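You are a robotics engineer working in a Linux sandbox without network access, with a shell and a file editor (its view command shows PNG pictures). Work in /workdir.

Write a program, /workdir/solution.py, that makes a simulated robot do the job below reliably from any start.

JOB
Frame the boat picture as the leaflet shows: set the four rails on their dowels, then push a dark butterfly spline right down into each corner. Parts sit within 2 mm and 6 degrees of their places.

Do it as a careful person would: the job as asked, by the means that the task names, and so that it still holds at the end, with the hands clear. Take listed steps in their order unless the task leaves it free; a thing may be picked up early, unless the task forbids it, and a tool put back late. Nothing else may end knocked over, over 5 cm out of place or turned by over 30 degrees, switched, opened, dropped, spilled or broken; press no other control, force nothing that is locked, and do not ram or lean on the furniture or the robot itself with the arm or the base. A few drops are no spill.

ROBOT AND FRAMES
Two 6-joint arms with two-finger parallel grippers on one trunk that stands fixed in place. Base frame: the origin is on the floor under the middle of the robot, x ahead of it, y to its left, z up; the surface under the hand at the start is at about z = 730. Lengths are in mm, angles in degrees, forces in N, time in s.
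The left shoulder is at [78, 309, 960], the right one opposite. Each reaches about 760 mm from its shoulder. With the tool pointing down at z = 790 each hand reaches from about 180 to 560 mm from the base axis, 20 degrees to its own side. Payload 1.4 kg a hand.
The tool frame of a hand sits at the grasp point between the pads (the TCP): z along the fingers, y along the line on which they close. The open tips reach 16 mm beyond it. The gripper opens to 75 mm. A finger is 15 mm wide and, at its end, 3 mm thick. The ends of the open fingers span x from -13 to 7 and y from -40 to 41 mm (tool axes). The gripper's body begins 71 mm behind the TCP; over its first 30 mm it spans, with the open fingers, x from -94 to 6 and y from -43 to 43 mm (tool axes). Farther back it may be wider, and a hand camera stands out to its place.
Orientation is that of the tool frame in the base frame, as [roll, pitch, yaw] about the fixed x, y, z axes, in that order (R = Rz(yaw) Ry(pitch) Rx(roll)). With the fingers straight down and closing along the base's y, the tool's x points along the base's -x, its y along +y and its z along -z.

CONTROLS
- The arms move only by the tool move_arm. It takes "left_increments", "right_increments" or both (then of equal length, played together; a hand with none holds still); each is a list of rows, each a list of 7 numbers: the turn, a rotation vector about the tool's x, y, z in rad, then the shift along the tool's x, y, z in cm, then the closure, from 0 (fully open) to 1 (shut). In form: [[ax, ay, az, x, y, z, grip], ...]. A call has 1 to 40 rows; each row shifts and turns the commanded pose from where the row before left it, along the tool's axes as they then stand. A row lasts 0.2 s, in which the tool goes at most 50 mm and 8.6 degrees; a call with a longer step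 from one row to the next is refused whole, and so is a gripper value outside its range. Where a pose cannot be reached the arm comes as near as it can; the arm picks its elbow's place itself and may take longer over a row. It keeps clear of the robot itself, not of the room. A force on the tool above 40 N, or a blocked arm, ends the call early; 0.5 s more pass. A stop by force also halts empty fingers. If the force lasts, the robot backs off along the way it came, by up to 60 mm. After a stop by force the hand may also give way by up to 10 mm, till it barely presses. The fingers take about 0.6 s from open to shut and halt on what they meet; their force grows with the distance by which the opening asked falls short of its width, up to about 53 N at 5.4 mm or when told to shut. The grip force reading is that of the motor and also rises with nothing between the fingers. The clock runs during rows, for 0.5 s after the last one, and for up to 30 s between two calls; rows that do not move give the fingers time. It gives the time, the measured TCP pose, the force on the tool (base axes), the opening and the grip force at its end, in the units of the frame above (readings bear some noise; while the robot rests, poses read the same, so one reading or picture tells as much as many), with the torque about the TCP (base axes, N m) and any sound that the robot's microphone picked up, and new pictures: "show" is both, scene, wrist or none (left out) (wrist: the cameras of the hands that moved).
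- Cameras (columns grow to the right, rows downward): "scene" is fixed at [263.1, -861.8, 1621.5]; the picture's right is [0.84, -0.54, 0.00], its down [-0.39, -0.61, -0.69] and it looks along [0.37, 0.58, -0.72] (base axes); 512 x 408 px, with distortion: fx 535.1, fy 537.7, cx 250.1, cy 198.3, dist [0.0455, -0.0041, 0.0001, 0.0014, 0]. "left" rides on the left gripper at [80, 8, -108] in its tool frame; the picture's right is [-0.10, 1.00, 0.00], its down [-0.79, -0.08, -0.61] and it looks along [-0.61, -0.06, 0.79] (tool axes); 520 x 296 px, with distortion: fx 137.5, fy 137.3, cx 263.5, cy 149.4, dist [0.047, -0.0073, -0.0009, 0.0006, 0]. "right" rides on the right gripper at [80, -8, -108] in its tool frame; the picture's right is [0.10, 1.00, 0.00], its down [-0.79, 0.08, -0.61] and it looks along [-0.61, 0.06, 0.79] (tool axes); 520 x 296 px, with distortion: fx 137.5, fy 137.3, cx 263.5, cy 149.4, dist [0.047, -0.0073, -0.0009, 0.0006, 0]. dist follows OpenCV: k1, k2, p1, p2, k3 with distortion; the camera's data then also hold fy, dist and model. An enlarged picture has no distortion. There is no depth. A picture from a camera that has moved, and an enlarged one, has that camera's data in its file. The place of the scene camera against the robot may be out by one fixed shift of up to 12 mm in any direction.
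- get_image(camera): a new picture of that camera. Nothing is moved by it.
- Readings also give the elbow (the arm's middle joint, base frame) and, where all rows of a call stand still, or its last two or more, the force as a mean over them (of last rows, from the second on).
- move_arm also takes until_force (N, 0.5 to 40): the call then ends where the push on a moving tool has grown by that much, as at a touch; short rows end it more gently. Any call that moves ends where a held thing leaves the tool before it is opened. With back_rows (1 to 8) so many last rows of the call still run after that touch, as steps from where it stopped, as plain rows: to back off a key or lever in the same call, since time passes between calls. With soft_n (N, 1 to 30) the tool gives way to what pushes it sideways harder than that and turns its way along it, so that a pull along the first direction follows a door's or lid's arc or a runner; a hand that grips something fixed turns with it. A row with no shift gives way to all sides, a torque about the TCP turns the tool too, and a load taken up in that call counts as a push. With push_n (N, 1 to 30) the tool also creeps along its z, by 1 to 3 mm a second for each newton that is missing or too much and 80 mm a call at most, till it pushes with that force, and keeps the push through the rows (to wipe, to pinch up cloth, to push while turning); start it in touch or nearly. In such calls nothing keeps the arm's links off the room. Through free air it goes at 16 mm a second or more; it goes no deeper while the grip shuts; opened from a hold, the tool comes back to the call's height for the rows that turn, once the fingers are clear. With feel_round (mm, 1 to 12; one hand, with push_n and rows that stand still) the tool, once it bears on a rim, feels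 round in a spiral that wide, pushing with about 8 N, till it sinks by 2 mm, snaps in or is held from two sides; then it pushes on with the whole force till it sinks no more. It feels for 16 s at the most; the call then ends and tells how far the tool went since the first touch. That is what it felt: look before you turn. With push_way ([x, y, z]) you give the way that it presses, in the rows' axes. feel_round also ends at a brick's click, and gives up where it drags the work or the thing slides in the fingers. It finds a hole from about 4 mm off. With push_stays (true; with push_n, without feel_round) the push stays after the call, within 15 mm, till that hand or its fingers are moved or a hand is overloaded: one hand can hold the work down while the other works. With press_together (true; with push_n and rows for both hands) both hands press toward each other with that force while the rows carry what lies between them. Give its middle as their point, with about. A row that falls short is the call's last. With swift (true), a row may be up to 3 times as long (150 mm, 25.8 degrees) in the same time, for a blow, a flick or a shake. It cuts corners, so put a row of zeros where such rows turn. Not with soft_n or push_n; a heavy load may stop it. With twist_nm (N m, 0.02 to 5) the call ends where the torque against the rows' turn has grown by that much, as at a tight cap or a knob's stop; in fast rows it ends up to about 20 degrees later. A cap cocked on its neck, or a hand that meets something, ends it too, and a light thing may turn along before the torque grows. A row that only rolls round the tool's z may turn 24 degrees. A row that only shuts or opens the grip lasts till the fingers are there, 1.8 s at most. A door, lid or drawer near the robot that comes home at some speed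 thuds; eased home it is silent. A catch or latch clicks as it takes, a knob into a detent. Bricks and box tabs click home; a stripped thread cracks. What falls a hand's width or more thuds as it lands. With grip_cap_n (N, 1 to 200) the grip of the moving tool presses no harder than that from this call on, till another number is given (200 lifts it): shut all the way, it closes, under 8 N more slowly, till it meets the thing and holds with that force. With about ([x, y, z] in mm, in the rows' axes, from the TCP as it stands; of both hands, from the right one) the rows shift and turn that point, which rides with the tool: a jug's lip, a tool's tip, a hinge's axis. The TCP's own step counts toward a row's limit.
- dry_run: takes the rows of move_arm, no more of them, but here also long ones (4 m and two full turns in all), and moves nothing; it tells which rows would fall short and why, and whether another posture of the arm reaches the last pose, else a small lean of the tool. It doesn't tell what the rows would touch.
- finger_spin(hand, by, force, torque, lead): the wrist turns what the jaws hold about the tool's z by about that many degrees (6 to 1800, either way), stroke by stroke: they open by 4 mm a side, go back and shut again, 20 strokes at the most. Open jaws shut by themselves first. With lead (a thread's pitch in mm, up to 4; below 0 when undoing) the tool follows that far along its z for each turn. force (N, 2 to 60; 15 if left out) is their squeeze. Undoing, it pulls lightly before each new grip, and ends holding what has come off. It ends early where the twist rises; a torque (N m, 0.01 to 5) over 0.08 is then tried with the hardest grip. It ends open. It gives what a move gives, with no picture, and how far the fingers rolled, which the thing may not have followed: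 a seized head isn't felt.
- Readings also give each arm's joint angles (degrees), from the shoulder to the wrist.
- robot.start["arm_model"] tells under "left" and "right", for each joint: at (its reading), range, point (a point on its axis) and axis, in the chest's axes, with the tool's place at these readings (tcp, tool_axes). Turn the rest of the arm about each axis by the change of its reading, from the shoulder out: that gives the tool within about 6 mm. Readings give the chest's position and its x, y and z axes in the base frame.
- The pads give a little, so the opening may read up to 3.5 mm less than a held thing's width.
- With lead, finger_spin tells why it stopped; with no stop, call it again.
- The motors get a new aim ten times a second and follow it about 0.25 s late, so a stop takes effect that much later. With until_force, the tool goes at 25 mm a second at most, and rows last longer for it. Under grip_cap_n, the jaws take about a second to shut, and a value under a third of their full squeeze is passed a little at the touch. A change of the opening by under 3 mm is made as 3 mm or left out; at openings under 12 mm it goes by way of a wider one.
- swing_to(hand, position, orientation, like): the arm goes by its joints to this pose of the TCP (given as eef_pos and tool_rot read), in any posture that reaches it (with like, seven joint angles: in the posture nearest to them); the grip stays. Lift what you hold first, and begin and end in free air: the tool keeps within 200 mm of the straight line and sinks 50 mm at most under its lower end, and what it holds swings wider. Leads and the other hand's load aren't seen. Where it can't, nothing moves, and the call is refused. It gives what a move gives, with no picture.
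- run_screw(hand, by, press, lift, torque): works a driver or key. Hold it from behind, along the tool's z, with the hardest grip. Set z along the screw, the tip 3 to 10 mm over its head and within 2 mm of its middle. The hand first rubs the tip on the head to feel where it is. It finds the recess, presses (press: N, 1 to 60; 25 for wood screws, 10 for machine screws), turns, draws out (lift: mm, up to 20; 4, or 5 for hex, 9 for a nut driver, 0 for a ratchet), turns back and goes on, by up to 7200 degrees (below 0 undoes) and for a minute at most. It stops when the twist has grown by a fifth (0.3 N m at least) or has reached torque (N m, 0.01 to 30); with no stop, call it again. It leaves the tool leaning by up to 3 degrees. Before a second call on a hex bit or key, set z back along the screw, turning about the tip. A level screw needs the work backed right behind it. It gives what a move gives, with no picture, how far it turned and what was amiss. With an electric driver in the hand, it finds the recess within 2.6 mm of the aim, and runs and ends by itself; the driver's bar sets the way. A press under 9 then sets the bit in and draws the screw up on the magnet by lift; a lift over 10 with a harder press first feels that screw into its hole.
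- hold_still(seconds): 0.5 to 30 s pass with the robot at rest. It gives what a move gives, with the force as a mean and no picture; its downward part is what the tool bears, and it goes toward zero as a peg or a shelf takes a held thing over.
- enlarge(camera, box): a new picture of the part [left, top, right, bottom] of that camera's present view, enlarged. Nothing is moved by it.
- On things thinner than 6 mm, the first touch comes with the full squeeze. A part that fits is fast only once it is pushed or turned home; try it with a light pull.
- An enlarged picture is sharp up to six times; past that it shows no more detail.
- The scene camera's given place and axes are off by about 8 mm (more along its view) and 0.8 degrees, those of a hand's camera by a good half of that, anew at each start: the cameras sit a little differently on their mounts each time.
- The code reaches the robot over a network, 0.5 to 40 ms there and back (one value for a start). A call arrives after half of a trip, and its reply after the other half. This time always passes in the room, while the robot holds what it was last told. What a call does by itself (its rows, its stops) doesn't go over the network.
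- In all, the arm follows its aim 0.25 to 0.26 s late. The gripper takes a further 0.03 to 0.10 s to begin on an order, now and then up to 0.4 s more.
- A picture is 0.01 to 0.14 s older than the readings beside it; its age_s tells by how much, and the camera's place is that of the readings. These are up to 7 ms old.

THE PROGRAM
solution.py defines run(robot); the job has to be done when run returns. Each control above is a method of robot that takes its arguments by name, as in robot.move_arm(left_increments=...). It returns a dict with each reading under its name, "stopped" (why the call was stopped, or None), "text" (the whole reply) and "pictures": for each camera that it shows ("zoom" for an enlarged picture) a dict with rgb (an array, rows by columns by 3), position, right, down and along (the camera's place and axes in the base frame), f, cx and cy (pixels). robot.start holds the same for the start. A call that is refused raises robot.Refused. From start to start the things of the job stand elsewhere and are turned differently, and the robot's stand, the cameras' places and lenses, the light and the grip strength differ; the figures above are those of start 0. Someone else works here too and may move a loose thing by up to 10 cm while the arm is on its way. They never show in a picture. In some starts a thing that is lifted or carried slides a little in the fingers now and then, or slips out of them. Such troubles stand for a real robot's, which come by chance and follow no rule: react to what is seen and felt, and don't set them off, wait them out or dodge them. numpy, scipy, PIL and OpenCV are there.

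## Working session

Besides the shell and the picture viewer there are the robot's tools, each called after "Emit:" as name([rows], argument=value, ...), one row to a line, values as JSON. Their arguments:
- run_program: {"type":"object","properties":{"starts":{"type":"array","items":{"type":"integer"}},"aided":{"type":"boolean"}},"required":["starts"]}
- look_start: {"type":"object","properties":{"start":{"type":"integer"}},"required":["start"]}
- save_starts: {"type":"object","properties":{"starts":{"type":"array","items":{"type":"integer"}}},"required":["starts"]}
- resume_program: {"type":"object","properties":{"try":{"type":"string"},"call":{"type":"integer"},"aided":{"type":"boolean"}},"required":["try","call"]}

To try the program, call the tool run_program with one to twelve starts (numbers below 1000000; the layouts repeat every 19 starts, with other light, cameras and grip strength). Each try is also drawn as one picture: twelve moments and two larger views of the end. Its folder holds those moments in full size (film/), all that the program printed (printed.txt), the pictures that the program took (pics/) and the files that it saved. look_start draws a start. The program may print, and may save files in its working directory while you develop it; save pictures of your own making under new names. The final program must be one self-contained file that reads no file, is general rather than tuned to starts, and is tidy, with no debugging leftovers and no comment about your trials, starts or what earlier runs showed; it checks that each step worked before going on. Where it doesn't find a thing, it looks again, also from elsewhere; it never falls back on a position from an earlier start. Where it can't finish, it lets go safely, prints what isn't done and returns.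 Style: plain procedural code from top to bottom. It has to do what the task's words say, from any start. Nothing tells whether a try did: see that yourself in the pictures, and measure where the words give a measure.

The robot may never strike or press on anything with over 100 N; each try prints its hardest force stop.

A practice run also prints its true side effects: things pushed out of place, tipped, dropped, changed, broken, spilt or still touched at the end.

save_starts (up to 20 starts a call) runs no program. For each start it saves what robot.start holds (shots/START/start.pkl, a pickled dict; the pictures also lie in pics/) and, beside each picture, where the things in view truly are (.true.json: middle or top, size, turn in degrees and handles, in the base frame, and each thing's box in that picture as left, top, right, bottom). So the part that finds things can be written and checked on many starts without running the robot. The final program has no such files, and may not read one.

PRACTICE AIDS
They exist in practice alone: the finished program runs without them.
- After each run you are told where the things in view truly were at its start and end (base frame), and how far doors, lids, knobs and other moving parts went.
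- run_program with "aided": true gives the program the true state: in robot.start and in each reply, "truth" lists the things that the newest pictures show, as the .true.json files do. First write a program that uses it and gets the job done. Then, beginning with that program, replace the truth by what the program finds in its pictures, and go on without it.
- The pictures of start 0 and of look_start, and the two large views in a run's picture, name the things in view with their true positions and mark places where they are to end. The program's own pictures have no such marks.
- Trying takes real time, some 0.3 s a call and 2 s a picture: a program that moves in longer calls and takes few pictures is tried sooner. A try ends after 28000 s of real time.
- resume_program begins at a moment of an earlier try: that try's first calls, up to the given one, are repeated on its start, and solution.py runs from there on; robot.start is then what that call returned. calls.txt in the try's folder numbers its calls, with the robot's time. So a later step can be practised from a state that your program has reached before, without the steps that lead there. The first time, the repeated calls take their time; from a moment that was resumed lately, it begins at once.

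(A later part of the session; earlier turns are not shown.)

```bash
cd /workdir && cat src/f_find.py
```

```text
# ---------------------------------------------------------------- finding the parts

WOOD, GREEN = -1, 1      # what the map of surfaces holds
# Distance, choice, slant and heading of a look; only a slanting one shows the holes of a rail that lies on its side.
WAYS_TO_LOOK = [(340, 0), (340, 1), (250, 0, 45, 0), (250, 0, 45, 60), (250, 0, 45, -60),
                (340, 2), (340, 3), (280, 1, 45)]
COMPASS = np.array([(math.cos(a), math.sin(a)) for a in np.arange(32) * math.pi / 16])
UPRIGHT = np.array([rz(yaw) for yaw in range(0, 180, 2)])
ANY_WAY_UP = np.array([rz(yaw) @ ry(pitch) @ rx(roll) for pitch in range(-90, 1, 6) for roll in range(-90, 90, 6)
                       for yaw in np.arange(0, 360, 6 / max(math.cos(math.radians(pitch)), 0.05))])


def holes_in(view, z, point, radius, contrast):
    """Dark round spots with wood all round them, as points on the level z."""
    corner, shape = np.array(point[:2]) - radius, (2 * radius, 2 * radius)
    grey = np.log(view.rgb.astype(np.float32).mean(2) + 10) * (view.covered == 0)
    grey = cv2.GaussianBlur(top_down(view, grey, z, corner, shape, 1), (0, 0), 1.2)
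    wood = top_down(view, colours(view).wood.astype(np.float32), z, corner, shape, 1)
    ways = np.round(7.5 * COMPASS[::4]).astype(int)
    depth = np.min([np.roll(grey, way, (0, 1)) for way in ways], 0) - grey
    depth *= (np.mean([np.roll(wood, way, (0, 1)) for way in ways], 0) > 0.7) & (grey > 1)
    spots = []
    for row, column in np.argwhere((depth > contrast) & (depth == cv2.dilate(depth, np.ones((11, 11))))):
        patch = grey[max(row - 5, 0):row + 6, max(column - 5, 0):column + 6]
        if patch.shape == (11, 11):
            weight = np.maximum(grey[row, column] + 0.6 * depth[row, column] - patch, 0)
            centre = np.array([weight.sum(0), weight.sum(1)]) @ np.arange(-5, 6) / weight.sum()
            spots.append(np.r_[corner + (column, row) + centre, z])
    return spots


def rail_at(view, kind, middle, yaw, any_roll):
    """The best fit of a rail whose holes lie on either side of a point.
    Rolled poses are tried if level ones fit poorly."""
    best = None
    for rolls in ((0,), (-14, 14), (-90, -65, -35, 35, 65, 90) * any_roll):
        turns = [rz(yaw + turn) @ rx(roll) for turn in (0, 180) for roll in rolls]
        best = first_good([best] + [fit([view], EDGES[kind], pose(R, middle - 7 * R[:, 2]), 4.5)
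                                    for R in turns if R[:, 2] @ unit(view.T[:3, 3] - middle) > 0.25], 1)
        if best and (best.score > 0.85 or best.score < 0.45 and not any_roll):
            break
    return best


def rails_in(view, point, radius, on_picture):
    """The rails whose two holes show in a view, the best first. Those that an earlier search
    missed are also looked for by faint holes and on their sides."""
    missed = set(lacking()) & set(RAILS) if on_picture or W.surveys > 1 else set()
    spots = holes_in(view, TABLE + 20, point, radius, 0.09 if missed else 0.22)
    found, eye = [], view.T[:3, 3]
    dowels = apply(W.picture, np.c_[DOWELS, np.full(8, 10)])
    for (a, b), kind in itertools.product(itertools.combinations(spots, 2), RAILS):
        at_dowels = all(np.linalg.norm(dowels - hole, axis=1).min() < 15 for hole in (a, b))
        middle = eye + ((a + b) / 2 - eye) * 2 * HOLE_AT[kind] / np.linalg.norm(a - b)
        if (at_dowels and not on_picture or not TABLE - 5 < middle[2] < TABLE + 57
                or beyond_base(nearer_hand(middle), middle) > 700):
            continue
        best = rail_at(view, kind, middle, bearing(a - b), kind in missed)
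        if best is None or best.hits < 150 or not rests(kind, best.T):
            continue
        holes = project(view, apply(best.T, [(sign * HOLE_AT[kind], 0, 7) for sign in (1, -1)]))
        off = np.linalg.norm(holes[:, None] - project(view, np.array([a, b])), axis=2).min(1).max()
        on_side = tilt(best.T[:3, 2]) > 45
        if best.score > 0.73 + 0.12 * at_dowels - 0.07 * on_side and off < 2.5 * view.f / np.linalg.norm(middle - eye):
            note("    rail?", kind, best.score, best.hits, best.T[:3, 3], tilt(best.T[:3, 2])) if missed else None  #dev
            # Top and bottom look alike, but a rail that fell on its side has rolled rather than swapped ends.
            T = best.T @ pose(ry(180 * (on_side and best.T[:3, 0] @ W.fallen_along < 0)))
            # A long rail's half also fits a short rail, so in doubt the short one wins.
            found.append(SimpleNamespace(kind=kind, T=T, score=best.score - 0.08 * (kind == "long"), attempts=0))
    return sorted(found, key=lambda part: -part.score)


def rests(kind, T):
    """Whether a part could be lying at a pose, on the table or on something flat."""
    return (TABLE - 9 < box_corners(kind, T)[:, 2].min() < TABLE + 36 and (kind == "spline" or tilt(T[:3, 0]) > 55)
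            and distances(T[:3, 3], raised(W.picture, -20), (*np.add(BASE, 3), 23)) > 0)


def brown_blobs(view, z, leeway=0):
    """Patches with the colour and size of a spline: their places on the level z and their outlines."""
    scale = view.f / np.linalg.norm(cast(view, np.array(view.covered.shape[::-1]) / 2, z) - view.T[:3, 3])
    disc = cv2.getStructuringElement(cv2.MORPH_ELLIPSE, (2 * int(scale) + 1,) * 2)
    mask = cv2.morphologyEx(colours(view, leeway).brown.astype(np.uint8), cv2.MORPH_CLOSE, disc)
    blobs = []
    for outline in cv2.findContours(cv2.morphologyEx(mask, cv2.MORPH_OPEN, disc),
                                    cv2.RETR_EXTERNAL, cv2.CHAIN_APPROX_NONE)[0]:
        outline = outline[:, 0]
        point = cast(view, outline.mean(0), z)
        ray = apply(inv(view.T), point)
        area = (cv2.contourArea(outline) + len(outline) / 2) * (ray[2] / view.f) ** 2 * unit(ray)[2]
        if 140 < area < 1000 and tilt(point - view.T[:3, 3]) < 60:
            blobs.append(SimpleNamespace(point=point, outline=outline))
    return blobs


def outline_poses(view, blob, near, turns, count):
    """The poses, among the given turns, at which a spline's outline best matches a blob's."""
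    eye = view.T[:3, 3]
    ray = cast(view, blob.outline.mean(0), eye[2] - 100) - eye
    centre = eye + unit(ray) * np.linalg.norm(near - eye)
    across = unit(np.cross(ray, view.T[:3, 0]))
    ways = COMPASS @ np.array([across, np.cross(unit(ray), across)])
    rays = np.c_[(blob.outline - view.centre) / view.f, np.ones(len(blob.outline))] @ view.T[:3, :3].T
    distance = np.linalg.norm(centre - eye)
    extent = (rays / (rays @ unit(ray))[:, None] @ ways.T).max(0) * distance + 0.3 * distance / view.f
    corners = (SPLINE_CORNERS @ turns.transpose(0, 2, 1)).astype(np.float32)
    corners /= 1 + (corners @ unit(ray).astype(np.float32))[..., None] / distance
    model = (corners @ ways.T.astype(np.float32)).max(1)
    centring = np.eye(len(ways)) - ways @ ways.T * 2 / len(ways)
    zoom = ((model @ centring) @ extent + 1000) / (((model @ centring) ** 2).sum(1) + 1000)
    misfit = abs((extent - zoom[:, None] * model) @ centring).mean(1) + 4 * abs(zoom - 1)
    poses = []
    for index in np.argsort(misfit)[:300]:
        if all(abs((T[:3, :3] * turns[index]).sum(0)).min() < 0.97 for T in poses):
            aside = (extent - zoom[index] * model[index]) @ ways * 2 / len(ways)
            poses.append(pose(turns[index], eye + (centre + aside - eye) / zoom[index]))
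            if len(poses) == count:
                break
    return poses


def spline_fits(view, near, turns, count, blockers):
    """Fits of a spline to the brown patch nearest to a point, first to its core, then to its wider outline."""
    for leeway in (0, 0.08):
        blob = min(brown_blobs(view, near[2], leeway), key=lambda blob: np.linalg.norm(blob.point - near), default=None)
        if blob is not None and np.linalg.norm(blob.point - near) < 22:
            for T in outline_poses(view, blob, near, turns, count):
                yield fit([view], EDGES["spline"], T, 0.9, (5, 5, 5, 4, 4, 4), blockers)


def straightened(kind, T):
    """A loose part's pose without the small tilts that come from the fit alone."""
    if kind in RAILS:
        level = unit(np.cross((0, 0, 1), T[:3, 0]))
        if abs(T[2, 1]) > 0.13:
            return T
        return pose(np.array([T[:3, 0], level, np.cross(T[:3, 0], level)]).T, T[:3, 3])
    axis = abs(T[2, :3]).argmax()
    return T if tilt(T[:3, axis]) > 8 else pose(lined_up(T[:3, :3], axis, (0, 0, 1)), T[:3, 3])


def seated_parts():
    return [(kind, W.picture @ SLOTS[kind][index]) for kind, index in W.seated]


def overlap(part, kind, T):
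    """Whether a part that was found is the one at a pose."""
    along, across, _ = abs(rz(-bearing(T[:, 0])) @ (part.T - T)[:3, 3])
    if kind == "spline" or part.kind == "spline":
        return kind == part.kind and math.hypot(along, across) < 14
    return along < 110 and across < 14 and abs(T[:3, 0] @ part.T[:3, 0]) > 0.9


def on_the_table(point, ground):
    """Whether a point is on the arms' part of the table. Toward its ends, ground must show all round it."""
    return (point[0] > STAND_FRONT + 30 and beyond_base(nearer_hand(point), point) < 610
            and (abs(point[1]) < 490 or share_on(ground, point[:2] + 32 * COMPASS) > 0.76))


def take_stock(view, point, radius, on_picture=False):
    """Enter what a wide view shows: bare wood, boards, loose rails and, with a score of 0, patches that
    may be splines. From afar, red keys look like splines and dowels like holes, so these count only if asked for."""
    if W.held:
        fill_hull(view.covered, project(view, box_corners(W.held.kind, view.tool @ W.held.in_hand, 4)))
    masks, eye = colours(view), view.T[:3, 3]
    rows, columns = np.ogrid[:MAP_SHAPE[0], :MAP_SHAPE[1]]
    steep = np.hypot(MAP_CORNER[0] + MAP_CELL * columns - eye[0],
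                     MAP_CORNER[1] + MAP_CELL * rows - eye[1]) < 1.3 * (eye[2] - TABLE)
    W.surface[steep & (on_map(view, masks.wood, TABLE) > 0.6)] = WOOD
    W.surface[steep & (on_map(view, masks.green, TABLE + BOARD_HEIGHT) > 0.6)] = GREEN
    found = rails_in(view, point, radius, on_picture)
    explained = W.mistakes + [part.T[:3, 3] for part in loose("spline")]
    explained += [raised(T, 7)[:3, 3] for kind, T in seated_parts() if kind == "spline"]
    ground = on_map(view, masks.wood | masks.green, TABLE + BOARD_HEIGHT / 2)
    for blob in brown_blobs(view, TABLE + 17):
        pixel = blob.outline.mean(0)
        local = abs(apply(inv(W.picture), cast(view, pixel, TABLE + BASE_HEIGHT + KEY_TOP)))
        if (on_the_table(blob.point, ground) and (on_picture or (local[:2] > np.add(KEY_BLOCK, 4)).any())
                and all(np.linalg.norm(cast(view, pixel, place[2]) - place) > 15 for place in explained)):
            found.append(SimpleNamespace(kind="spline", T=pose(None, blob.point), score=0, attempts=0))
            note("    far patch", blob.point) if abs(blob.point[1]) > 535 else None  #dev
    for part in found:
        same = [known for known in W.parts if overlap(part, known.kind, known.T)]
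        if (not any(overlap(part, *seated) for seated in seated_parts())
                and all(part.score > known.score for known in same)):
            W.parts = [known for known in W.parts if not overlap(part, known.kind, known.T)] + [part]


def beyond_base(hand, point):
    return np.linalg.norm(flat(point - arm_base(hand)))


def find_boards():
    """The two green boards, from the map of surfaces."""
    def stencil(local):
        return 2.0 * (local < BOARD_HALF).all(2) - (local < BOARD_HALF + 16).all(2)

    left = (MAP_CORNER[1] + MAP_CELL * np.arange(MAP_SHAPE[0]))[:, None] > 0
    matches = [best_match(W.surface * half, stencil, 200, range(0, 90, 3), TABLE + BOARD_HEIGHT / 2)
               for half in (left, ~left)]
    W.boards = [T for match, T in matches if match > 3000]


def look_around(hand, point, way=0, on_picture=False):
    point = np.array([point[0], point[1], TABLE])
    distance, *angle = WAYS_TO_LOOK[way % len(WAYS_TO_LOOK)]
    if look_at(hand, point, distance, *angle):
        take_stock(snap(hand, square(point, 0.56 * distance)), point, 260, on_picture)


def loose(kind):
    return [part for part in W.parts if part.kind == kind and part.score]


def open_slots(kind):
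    return [index for index in range(len(SLOTS[kind])) if (kind, index) not in W.seated]


def lacking():
    return [kind for kind in KINDS if len(loose(kind)) < len(open_slots(kind))]


def close_views(hand, kind, T, margin=12):
    """Sharp pictures of a spline, or of each half of a rail."""
    if kind == "spline":
        return [snap(hand, box_corners(kind, T, margin))]
    half = HALF_SIZE[kind][0] / 2
    return [snap(hand, apply(T, prism_corners(rectangle(half - 12, 14 + margin, (sign * half, 0)), -7, 7)))
            for sign in (1, -1)]


def part_fits(views, part, anew, others):
    """Fits of a loose part, first from its last pose, then from poses near that or from its outline."""
    if part.kind in RAILS:
        for along, across in itertools.product((0, 4, -4), (0, 3, -3, 6, -6)):
            shift = rz(bearing(part.T[:, 0])) @ (along, across, 0)
            yield fit(views, EDGES[part.kind], shifted(part.T, shift), 3.5, blockers=others)
        return
    for reach in (1.2, 3) if part.score else ():
        yield fit(views, EDGES[part.kind], part.T, reach, blockers=others)
    for turns in [(UPRIGHT, 2), (ANY_WAY_UP, 8)] if anew else [(part.T[None, :3, :3], 1)]:
        yield from spline_fits(views[0], part.T[:3, 3], *turns, others)


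def right_way_round(views, kind, result, blockers):
    """A part's fit or, if it is better, that of a rail turned end for end; only the mitres tell these apart."""
    if kind in RAILS:
        turned = fit(views, EDGES[kind], result.T @ pose(rz(180)), 2.4, blockers=blockers)
        return turned if turned.score > result.score + 0.03 else result
    return result


def refit(hand, part, anew=False):
    """Measure a loose part from where the hand is."""
    views = close_views(hand, part.kind, part.T)
    others = blocking([(known.kind, known.T) for known in W.parts if known is not part and known.score]
                      + seated_parts())
    best = first_good((result for result in part_fits(views, part, anew, others) if rests(part.kind, result.T)), 0.9)
    best = best and right_way_round(views, part.kind, best, others)
    note("  refit", part.kind, best and (best.score, best.hits, best.T[:3, 3], to_vector(inv(part.T) @ best.T) * DEG))  #dev
    if best is None or best.score < 0.72 or best.hits < 70:
        return False
    part.T, part.score = straightened(part.kind, best.T), best.score
    W.parts = [known for known in W.parts if known is part or not overlap(part, known.kind, known.T)]
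    return True


def forget(part):
    W.parts = [known for known in W.parts if known is not part]


def examine(part):
    """Take a close look at a part. If it isn't there, look round for it."""
    point = part.T[:3, 3]
    hand = nearer_hand(point)
    for choice in (0, W.surveys):
        if look_at(hand, point, 230 if part.kind in RAILS else 190, choice) and refit(hand, part, anew=True):
            return True
    note("GONE", part.kind, point) if part.score else None  #dev
    forget(part)
    W.mistakes.append(point)
    look_around(hand, point)
    find_boards()
    return False


def examine_patches():
    """Look closely at the brown patches until all splines are accounted for."""
    for _ in range(10):
        patches = [part for part in W.parts if not part.score]
        if not patches or "spline" not in lacking():
            return
        examine(min(patches, key=lambda part: (on_the_picture(part), -part.T[1, 3])))


def on_the_picture(part):
    return distances(part.T[:3, 3], W.picture, BASE) < 10


def search_near(point, way=0):
    """Look for parts that are lacking round a point."""
    if lacking():
        look_around(nearer_hand(point), point, way, on_picture=True)
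        examine_patches()


def survey():
    """Look over the whole table; each survey does so from other angles."""
    way, W.surveys, W.mistakes = W.surveys, W.surveys + 1, []
    for hand in sorted(HANDS, key=lambda hand: apart(aimed_pose(hand), rest_pose(hand))[0], reverse=True):
        for x, y in ((330, 110), (480, 140), (640, 170), (650, 300), (640, 430), (480, 400), (330, 380)):
            look_around(hand, (x, y * SIDE[hand]), way)
    find_boards()
    examine_patches()
    for board in W.boards:
        if lacking():
            look_around(nearer_hand(board[:3, 3]), board[:2, 3] + (60, 0), way)
            examine_patches()
    if way:
        search_near(W.picture[:3, 3], way - 1)
    note("survey", [(p.kind, *p.T[:3, 3].round(), round(p.score, 2)) for p in W.parts], [b[:2, 3] for b in W.boards])  #dev
```

```bash
cd /workdir && cat src/g_plan.py
```

```text
# ---------------------------------------------------------------- planning

# The finger's solid, slice by slice: z, its back edge, its front edge and its thickness.
FINGER_SLICES = [(16, 3, 4.5, 3), (14, -3.5, 4.5, 3.3), (12, -10.4, 4.5, 3.6), (8, -13.5, 4.6, 4.3),
                 (3, -17.7, 4.7, 5.1), (-4, -23.5, 5, 6.2), (-13, -31, 5.1, 7.8), (-25, -41, 5.3, 13),
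                 (-40, -53, 5.5, 19), (-60, -68, 5.5, 27)]
FINGER_POINTS = np.array([(x, y, z) for z, back, front, thickness in FINGER_SLICES
                          for x in np.linspace(back, front, 6) for y in (0, thickness)])
BODY_POINTS = np.array([(x, y, -68) for x in np.linspace(-94, 6, 6) for y in np.linspace(-48, 48, 5)]
                       + list(itertools.product((64, 96), (-24, 0, 24), (-92, -124))), float)
STAND = (pose(None, (STAND_FRONT - 100, 0, TABLE + 130)), (100, 700, 42))
HOVER = 42
TRAIL = 220      # towed by a dowel, the picture swings in behind it like a cart of this length


def obstacles(*without):
    """Boxes, as pose and half size, for all that is known to stand on the table, and for the robot's stand."""
    boxes = [STAND, (W.picture, (*MAT, MAT_TOP)), (raised(W.picture, -10), (*BASE, 10)),
             (W.picture, (*KEY_BLOCK, KEY_TOP))]
    boxes += [(W.picture @ pose(None, (*centre, 0)), (3, 3, DOWEL_TOP)) for centre in DOWELS]
    boxes += [(T, (BOARD_HALF, BOARD_HALF, BOARD_HEIGHT / 2)) for T in W.boards]
    boxes += [(T, HALF_SIZE[kind]) for kind, T in seated_parts()]
    return boxes + [part_box(part) for part in W.parts if not any(part is left_out for left_out in without)]


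def part_box(part):
    return part.T, HALF_SIZE[part.kind] if part.score else (13, 13, 16)


def ground_box(part):
    """The rectangle that a part covers, seen from above."""
    return pose(rz(bearing(part.T[:, 0])), part.T[:3, 3]), HALF_SIZE[part.kind][:2] if part.kind in RAILS else (12, 12)


def distances(points, T, half):
    """How far points are from a box; below zero inside it."""
    beyond = abs((points - T[:3, 3]) @ T[:3, :3])[..., :len(half)] - half
    return np.linalg.norm(np.maximum(beyond, 0), axis=-1) + np.minimum(beyond.max(-1), 0)


def clearance(tool, width, boxes):
    """The least distance of a hand from the table and the boxes."""
    points = apply(tool, np.vstack([finger(FINGER_POINTS, 1, width), finger(FINGER_POINTS, -1, width), BODY_POINTS]))
    near = [box for box in boxes if distances(tool[:3, 3], *box) < 170]
    return min([points[:, 2].min() - TABLE] + [distances(points, *box).min() for box in near])


def within_reach(hand, tool, spare=2):
    """Whether the hand can take a pose and hover over it, with so many degrees to spare in its joints."""
    above = raised(tool, HOVER)
    return slack(hand, tool) > spare and slack(hand, above) > spare - 3 and clearance(above, 30, [STAND]) > -8


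def tips_at(R, pitch, width, point):
    """The tool pose whose pads lie on either side of a point, with the lowest fingertip at its height."""
    T = pose(R, point - R @ (-2.5 + 0.07 * pitch, 0, 12))
    tips = apply(T, np.vstack([finger(FINGER_OUTLINE[1:4], sign, width) for sign in (1, -1)]))
    return raised(T, point[2] - tips[:, 2].min())


def grips(part):
    """Ways to hold a loose part, the plainest first; if it proves hard to take, also more askew
    and in a shuffled order. An exact one is fit for putting the part in."""
    T, rail = part.T, part.kind in RAILS
    if rail:
        reach = HALF_SIZE[part.kind][0] - 42
        leans = (0, 3, -3, 6, -6, 10, -10) + (20, -20, 32, -32) * (part.attempts > 4)
        ways = itertools.product((1, 2), (0, 8, 16, 24, 32, -8, -16, -24), leans,
                                 (0, 12, -12, 24, -24, 45, -45, reach, -reach))
    else:
        ways = itertools.product(range(3), sorted((*range(-36, 37, 6), 39), key=abs), (0, 4, -4), (0,))
    found = []
    for (axis, pitch, lean, along), sign in itertools.product(ways, (1, -1)):
        closing, width = sign * T[:3, axis], 2 * HALF_SIZE[part.kind][axis]
        slope = math.degrees(math.asin(np.clip(closing[2], -1, 1)))
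        if abs(slope) > (46 if rail else 30) or abs(lean) > 10 and abs(lean - slope) > abs(slope):
            continue
        height = HALF_SIZE[part.kind][3 - axis] if rail else np.ptp(apply(T, SPLINE_CORNERS)[:, 2]) / 2
        R = pointing_down(bearing(closing) + 90, pitch, lean - slope)
        point = apply(T, (along, 0, 0)) + (0, 0, max(3.7 - height, height - 12) - 0.07 * abs(lean) * rail)
        cost = 0.25 * abs(pitch) * (1 + (pitch < 0)) + 1.5 * abs(lean) + 0.2 * abs(along) + 10 * (axis - rail)
        found.append(SimpleNamespace(
            hold=inv(T) @ tips_at(R, pitch, width, point), axis=axis, width=width,
            cost=cost + W.dice.uniform(0, 4 * np.clip(part.attempts - 3, 0, 5)),
            exact=abs(lean) <= 4 and abs(along) < 25 and axis == rail and (not rail or -1 < pitch < 20)))
    return sorted(found, key=lambda grip: grip.cost)


def squeezed(in_hand, axis):
    """A part's pose in the hand once the pads have centred it and squared it up."""
    return pose(lined_up(in_hand[:3, :3], axis, (0, 1, 0)), in_hand[:3, 3] * (1, 0, 1))


def sunk(part):
    """By how much a part seems to lie below its ground, which shows the arm's error in height there."""
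    on_board = any(distances(part.T[:3, 3], board, (BOARD_HALF - 8,) * 2) < 0 for board in W.boards)
    return max(TABLE + BOARD_HEIGHT * on_board - corners_of(part.kind, part.T)[:, 2].min(), 0)


def usable_grips(hand, part):
    """The grips that the hand can take, each with the widest opening that there is room for.
    If the part proves hard to take, the fingers may graze what stands beside it."""
    boxes, error, room = obstacles(part), sunk(part), np.clip(5 - 0.6 * part.attempts, -3, 1.5)
    for grip in grips(part):
        tool = part.T @ grip.hold
        if within_reach(hand, tool):
            grip.opening = next((grip.width + extra for extra in (16, 10) if all(
                clearance(raised(tool, error), width, boxes) > room
                for width in (grip.width, grip.width + extra))), None)
            if grip.opening:
                grip.in_hand = squeezed(inv(grip.hold), grip.axis)
                yield grip


def turned_ways(kind, T):
    """The poses at which a part looks as it does at T."""
    turns = (np.eye(3), rz(180), rx(180), ry(180)) if kind == "spline" else (np.eye(3),)
    return [T @ pose(R) for R in turns]


def share_of_slots(hand, kind):
    """The open slots that fall to a hand: as many as it has parts for, and those most to its side."""
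    def lead(index):
        point = apply(W.picture, SLOTS[kind][index][:3, 3])
        return beyond_base(hand, point) - beyond_base(other(hand), point)

    others = sum(nearer_hand(part.T[:3, 3]) != hand for part in loose(kind))
    return sorted(open_slots(kind), key=lead)[:max(1, len(open_slots(kind)) - others)]


def way_in(hand, kind, in_hand, width, margin):
    """The index of the slot that suits a held part best, and the part's pose in the hand as it goes in."""
    found = []
    for index, turned in itertools.product(share_of_slots(hand, kind), turned_ways(kind, in_hand)):
        tool = W.picture @ SLOTS[kind][index] @ inv(turned)
        if (tool[2, 2] < -0.78 and within_reach(hand, tool, 5 * margin - 1)
                and clearance(raised(tool, 7 if kind == "spline" else 1), width + 7, obstacles()) > 2 * margin - 1.7):
            found.append((slack(hand, tool), index, turned))
    return max(found, key=lambda entry: entry[0])[1:] if found else None


def grip_for_slot(hand, part):
    """A grip with which a part can go straight into its slot."""
    return next((grip for grip in usable_grips(hand, part)
                 if grip.exact and way_in(hand, part.kind, grip.in_hand, grip.width, margin=1)), None)


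def footprint(kind, T, margin):
    x, y, z = HALF_SIZE[kind] + margin
    return apply(T, ring(rectangle(x, y), -z + margin, 8, trim=0)[:, :3])


def free_places(hand, kind, part=None):
    """Poses for a part on level ground near an arm, well away from all else, the handiest first."""
    found = []
    crowd = [part_box(known) for known in W.parts if known is not part] + [(W.picture, np.add(BASE, 25))]
    for x, y, yaw in itertools.product(range(260, 560, 20), range(150, 450, 25), (0, 25, -25)):
        point = np.array([x, y * SIDE[hand], TABLE + HALF_SIZE[kind][2]])
        T = pose(rz(bearing(point - arm_base(hand)) + 90 + yaw), point)
        rim = footprint(kind, T, 10)
        on_board = any(distances(rim, board, (BOARD_HALF,) * 2).max() < 0 for board in W.boards)
        on_table = (share_on(W.surface, footprint(kind, T, 40)) > 0.9 and rim[:, 0].min() > STAND_FRONT + 40
                    and all(distances(rim, board, (BOARD_HALF,) * 2).min() > 6 for board in W.boards))
        room = min(distances(np.vstack([rim, point]), *box).min() for box in crowd)
        if (on_board or on_table) and room > 20 and beyond_base(hand, point) < 480:
            towpath = max(250 - abs(rim[:, 1]).min(), 0) * on_table
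            cost = 0.2 * abs(beyond_base(hand, point) - 330) + 0.4 * abs(yaw) + max(60 - room, 0) + towpath
            found.append((cost, raised(T, BOARD_HEIGHT * on_board)))
    return [T for _, T in sorted(found, key=lambda entry: entry[0])]


def way_down(hand, kind, in_hand, width, places, part=None):
    """The tool pose that sets a held part down at one of the places, as nearly the right way up as the hand
    can turn it, so that it tips the rest of the way. Also gives the part's tilt there."""
    boxes, up = obstacles(part), in_hand[:3, 2]
    if kind in RAILS:
        pitch, most_roll, spins = -math.atan(in_hand[2, 0] / in_hand[0, 0]), 40, (0, 180)
    else:
        up = up * (-np.sign(up[2]) or 1)
        pitch, most_roll, spins = math.atan2(-up[0], -up[2]), 15, (0, 180, 90, 270)
    pitch, roll = np.degrees([pitch, math.atan2(up[1], math.hypot(up[0], up[2]))])
    for place, spin in itertools.product(places[:25], spins):
        R = pointing_down(bearing(place[:, 0]) + spin, np.clip(pitch, -36, 39), np.clip(roll, -most_roll, most_roll))
        tool = pose(R, place[:3, 3] - R @ in_hand[:3, 3])
        tool = raised(tool, place[2, 3] - HALF_SIZE[kind][2] - corners_of(kind, tool @ in_hand)[:, 2].min())
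        if within_reach(hand, tool, 4) and clearance(tool, width + 12, boxes) > 1:
            return tool, tilt(R @ up)
    return None


def grip_for_setting_aside(hand, part):
    """A grip with which a part can be set down elsewhere, the right way up if possible."""
    places, best = free_places(hand, part.kind, part), (math.inf, None)
    for grip in usable_grips(hand, part):
        if grip.cost > best[0]:
            break
        way = way_down(hand, part.kind, grip.in_hand, grip.width, places, part)
        if way and grip.cost + 3 * way[1] < best[0]:
            best = (grip.cost + 3 * way[1], grip)
    return best[1]


def hooks(hand, rail):
    """A pose of the shut fingers, leaning outward, that hooks behind a far rail; and the way to pull.
    A rail that has tipped over a board's edge climbs back only if it is pulled by its upper end."""
    outward = unit(flat(rail.T[:3, 3] - arm_base(hand)))
    across = unit(np.cross((0, 0, 1), rail.T[:3, 0]))
    away, boxes, found = across * np.sign(across @ outward), obstacles(rail), []
    corner = max(rectangle(14, 7), key=lambda corner: (away + (0, 0, 1)) @ rail.T[:3, 1:3] @ corner)
    best_place, error = 72 * np.sign(rail.T[2, 0]) * (tilt(rail.T[:3, 2]) > 2.5), sunk(rail)
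    for along, lean, pitch, flip in itertools.product(range(-72, 73, 8), range(15, 46, 3), (0, -12, 12, 24), (1, -1)):
        edge = apply(rail.T, (along, *corner))
        low = max(edge[2] - 9.5, TABLE + BOARD_HEIGHT + 3.5 - error)
        behind = 8 + (edge[2] - low) * math.tan(math.radians(lean + 9))
        tool = tips_at(pointing_down(bearing(away) + 90 * flip, pitch, -lean * flip), pitch, 0,
                       flat(edge) + away * behind + (0, 0, low))
        if edge[2] - low > 3.5 and within_reach(hand, tool, 1):
            found.append((0.5 * abs(along - best_place) + lean + 0.3 * abs(pitch) - 2 * (edge[2] - low)
                          + 0.1 * abs(motor_angles(hand, tool)[5]), tool))
    return next(((tool, -unit(away + outward)) for _, tool in sorted(found, key=lambda entry: entry[0])
                 if clearance(raised(tool, error), 0, boxes) > 1.5), None)


def in_the_way(rail, shift, room):
    """The parts that a rail would come too near if it slid by a shift."""
    swept = np.vstack([footprint(rail.kind, shifted(rail.T, s * shift), 0) for s in np.linspace(0.3, 1, 4)])
    return [part for part in W.parts if part is not rail and distances(swept, *ground_box(part)).min() < room]


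def awkwardness(centres, yaws):
    """By how many mm the open slots would be too far from their arms, or too near the stand,
    with the picture at each of these places."""
    c, s, worst = np.cos(yaws)[:, None], np.sin(yaws)[:, None], np.full(len(yaws), -50.0)
    for kind in KINDS:
        if open_slots(kind):
            u, v = np.array([SLOTS[kind][index][:2, 3] for index in open_slots(kind)]).T
            x, y = centres[:, :1] + c * u - s * v, centres[:, 1:2] + s * u + c * v
            left, right = (np.hypot(x - arm_base(hand)[0], y - arm_base(hand)[1]) for hand in HANDS)
            sides = [nearer_hand(part.T[:3, 3]) for part in loose(kind)]
            share = np.clip(len(u) // 2, min(sides.count("left"), len(u)), max(len(u) - sides.count("right"), 0))
            far = np.where((left - right).argsort(1).argsort(1) < share, left, right) - 490
            worst = np.maximum(worst, np.maximum(far, STAND_FRONT + 100 - x).max(1))
    return worst


def present_awkwardness():
    return awkwardness(W.picture[None, :2, 3], np.radians([bearing(W.picture[:, 0])]))[0]


def towing_holds():
    """For each hand, the best hold on each free dowel and each seated rail: hand, hold in the
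    picture's frame, the handle's place there and its width."""
    handles = [(np.r_[centre, 4.2], 6, None) for centre in DOWELS
               if all(distances(apply(W.picture, (*centre, 7)), T, HALF_SIZE[kind]) > 0 for kind, T in seated_parts())]
    handles += [(SLOTS[kind][index][:3, 3] - (0, 0, 2.5), 28, SLOTS[kind][index])
                for kind, index in W.seated if kind in RAILS]
    for hand, (handle, width, slot) in itertools.product(HANDS, handles):
        point = apply(W.picture, handle)
        boxes = [box for box in obstacles() if distances(point + (0, 0, 3), *box) > 0]
        yaws = ([bearing(point - arm_base(hand)) + 180 + turn for turn in (0, 25, -25, 50, -50)] if slot is None
                else [bearing((W.picture @ slot)[:, 0]) + turn for turn in (0, 180)])
        for pitch, yaw in itertools.product((*range(0, 43, 6), 46), yaws):
            tool = tips_at(pointing_down(yaw, pitch), pitch, width, point)
            if within_reach(hand, tool, 4) and clearance(tool, width + 14, boxes) > 1:
                yield SimpleNamespace(hand=hand, hold=inv(W.picture) @ tool, handle=handle, width=width, pitch=pitch)
                break


def plan_towing():
    """The straight pull that brings the picture best within reach."""
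    best, yaw = None, math.radians(bearing(W.picture[:, 0]))
    outline = ring(rectangle(*BASE), 0, 16, trim=0)
    outline = outline[:, 0] + 1j * outline[:, 1]
    for hold in towing_holds():
        start, handle = apply(W.picture, hold.handle), complex(*hold.handle[:2])
        ends = np.array([complex(x, y) for x in range(270, 480, 12) for y in range(-216, 217, 12)])
        pulls = ends - complex(*start[:2])
        askew = np.angle(handle * np.exp(1j * yaw) * pulls.conj())
        keep = (abs(askew) < 1.7) & (abs(pulls) > 10) & (abs(ends - complex(*arm_base(hold.hand)[:2])) < 480)
        if not keep.any():
            continue
        pulls, askew, share = pulls[keep, None], askew[keep, None], np.linspace(0, 1, 10)
        trail = TRAIL if hold.width < 10 else math.inf
        yaws = yaw - askew + 2 * np.arctan(np.tan(askew / 2) * np.exp(-abs(pulls) * share / trail))
        centres = complex(*start[:2]) + pulls * share - handle * np.exp(1j * yaws)
        rims = centres[..., None] + outline * np.exp(1j * yaws)[..., None]
        rims = np.stack([rims.real, rims.imag, 0 * rims.real], -1)
        awkward = awkwardness(np.c_[centres[:, -1].real, centres[:, -1].imag], yaws[:, -1])
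        cost = awkward + 0.03 * abs(pulls[:, 0]) + 0.15 * hold.pitch + 3 * abs(askew[:, 0])
        for board in W.boards:
            gaps = distances(rims, board, (BOARD_HALF,) * 2).min(2)
            cost += 2.5 * np.maximum(np.minimum(gaps[:, 0], 12) - gaps.min(1), 0)
        struck = np.zeros((len(pulls), len(W.parts)), bool)
        for number, part in enumerate(W.parts):
            gaps = distances(rims, *ground_box(part)).min(2)
            struck[:, number] = gaps.min(1) < np.minimum(gaps[:, 0] - 1, 18)
            cost += struck[:, number] * (40 if part.kind in RAILS else 5)
        index = cost.argmin()
        if best is None or cost[index] < best.cost:
            best = SimpleNamespace(**vars(hold), cost=cost[index], gain=present_awkwardness() - awkward[index],
                                   pull=np.r_[pulls[index].real, pulls[index].imag, 0],
                                   struck=list(itertools.compress(W.parts, struck[index])))
            best.end = [centres[index, -1].real, centres[index, -1].imag, math.degrees(yaws[index, -1]), awkward[index]]  #dev
    return best
```

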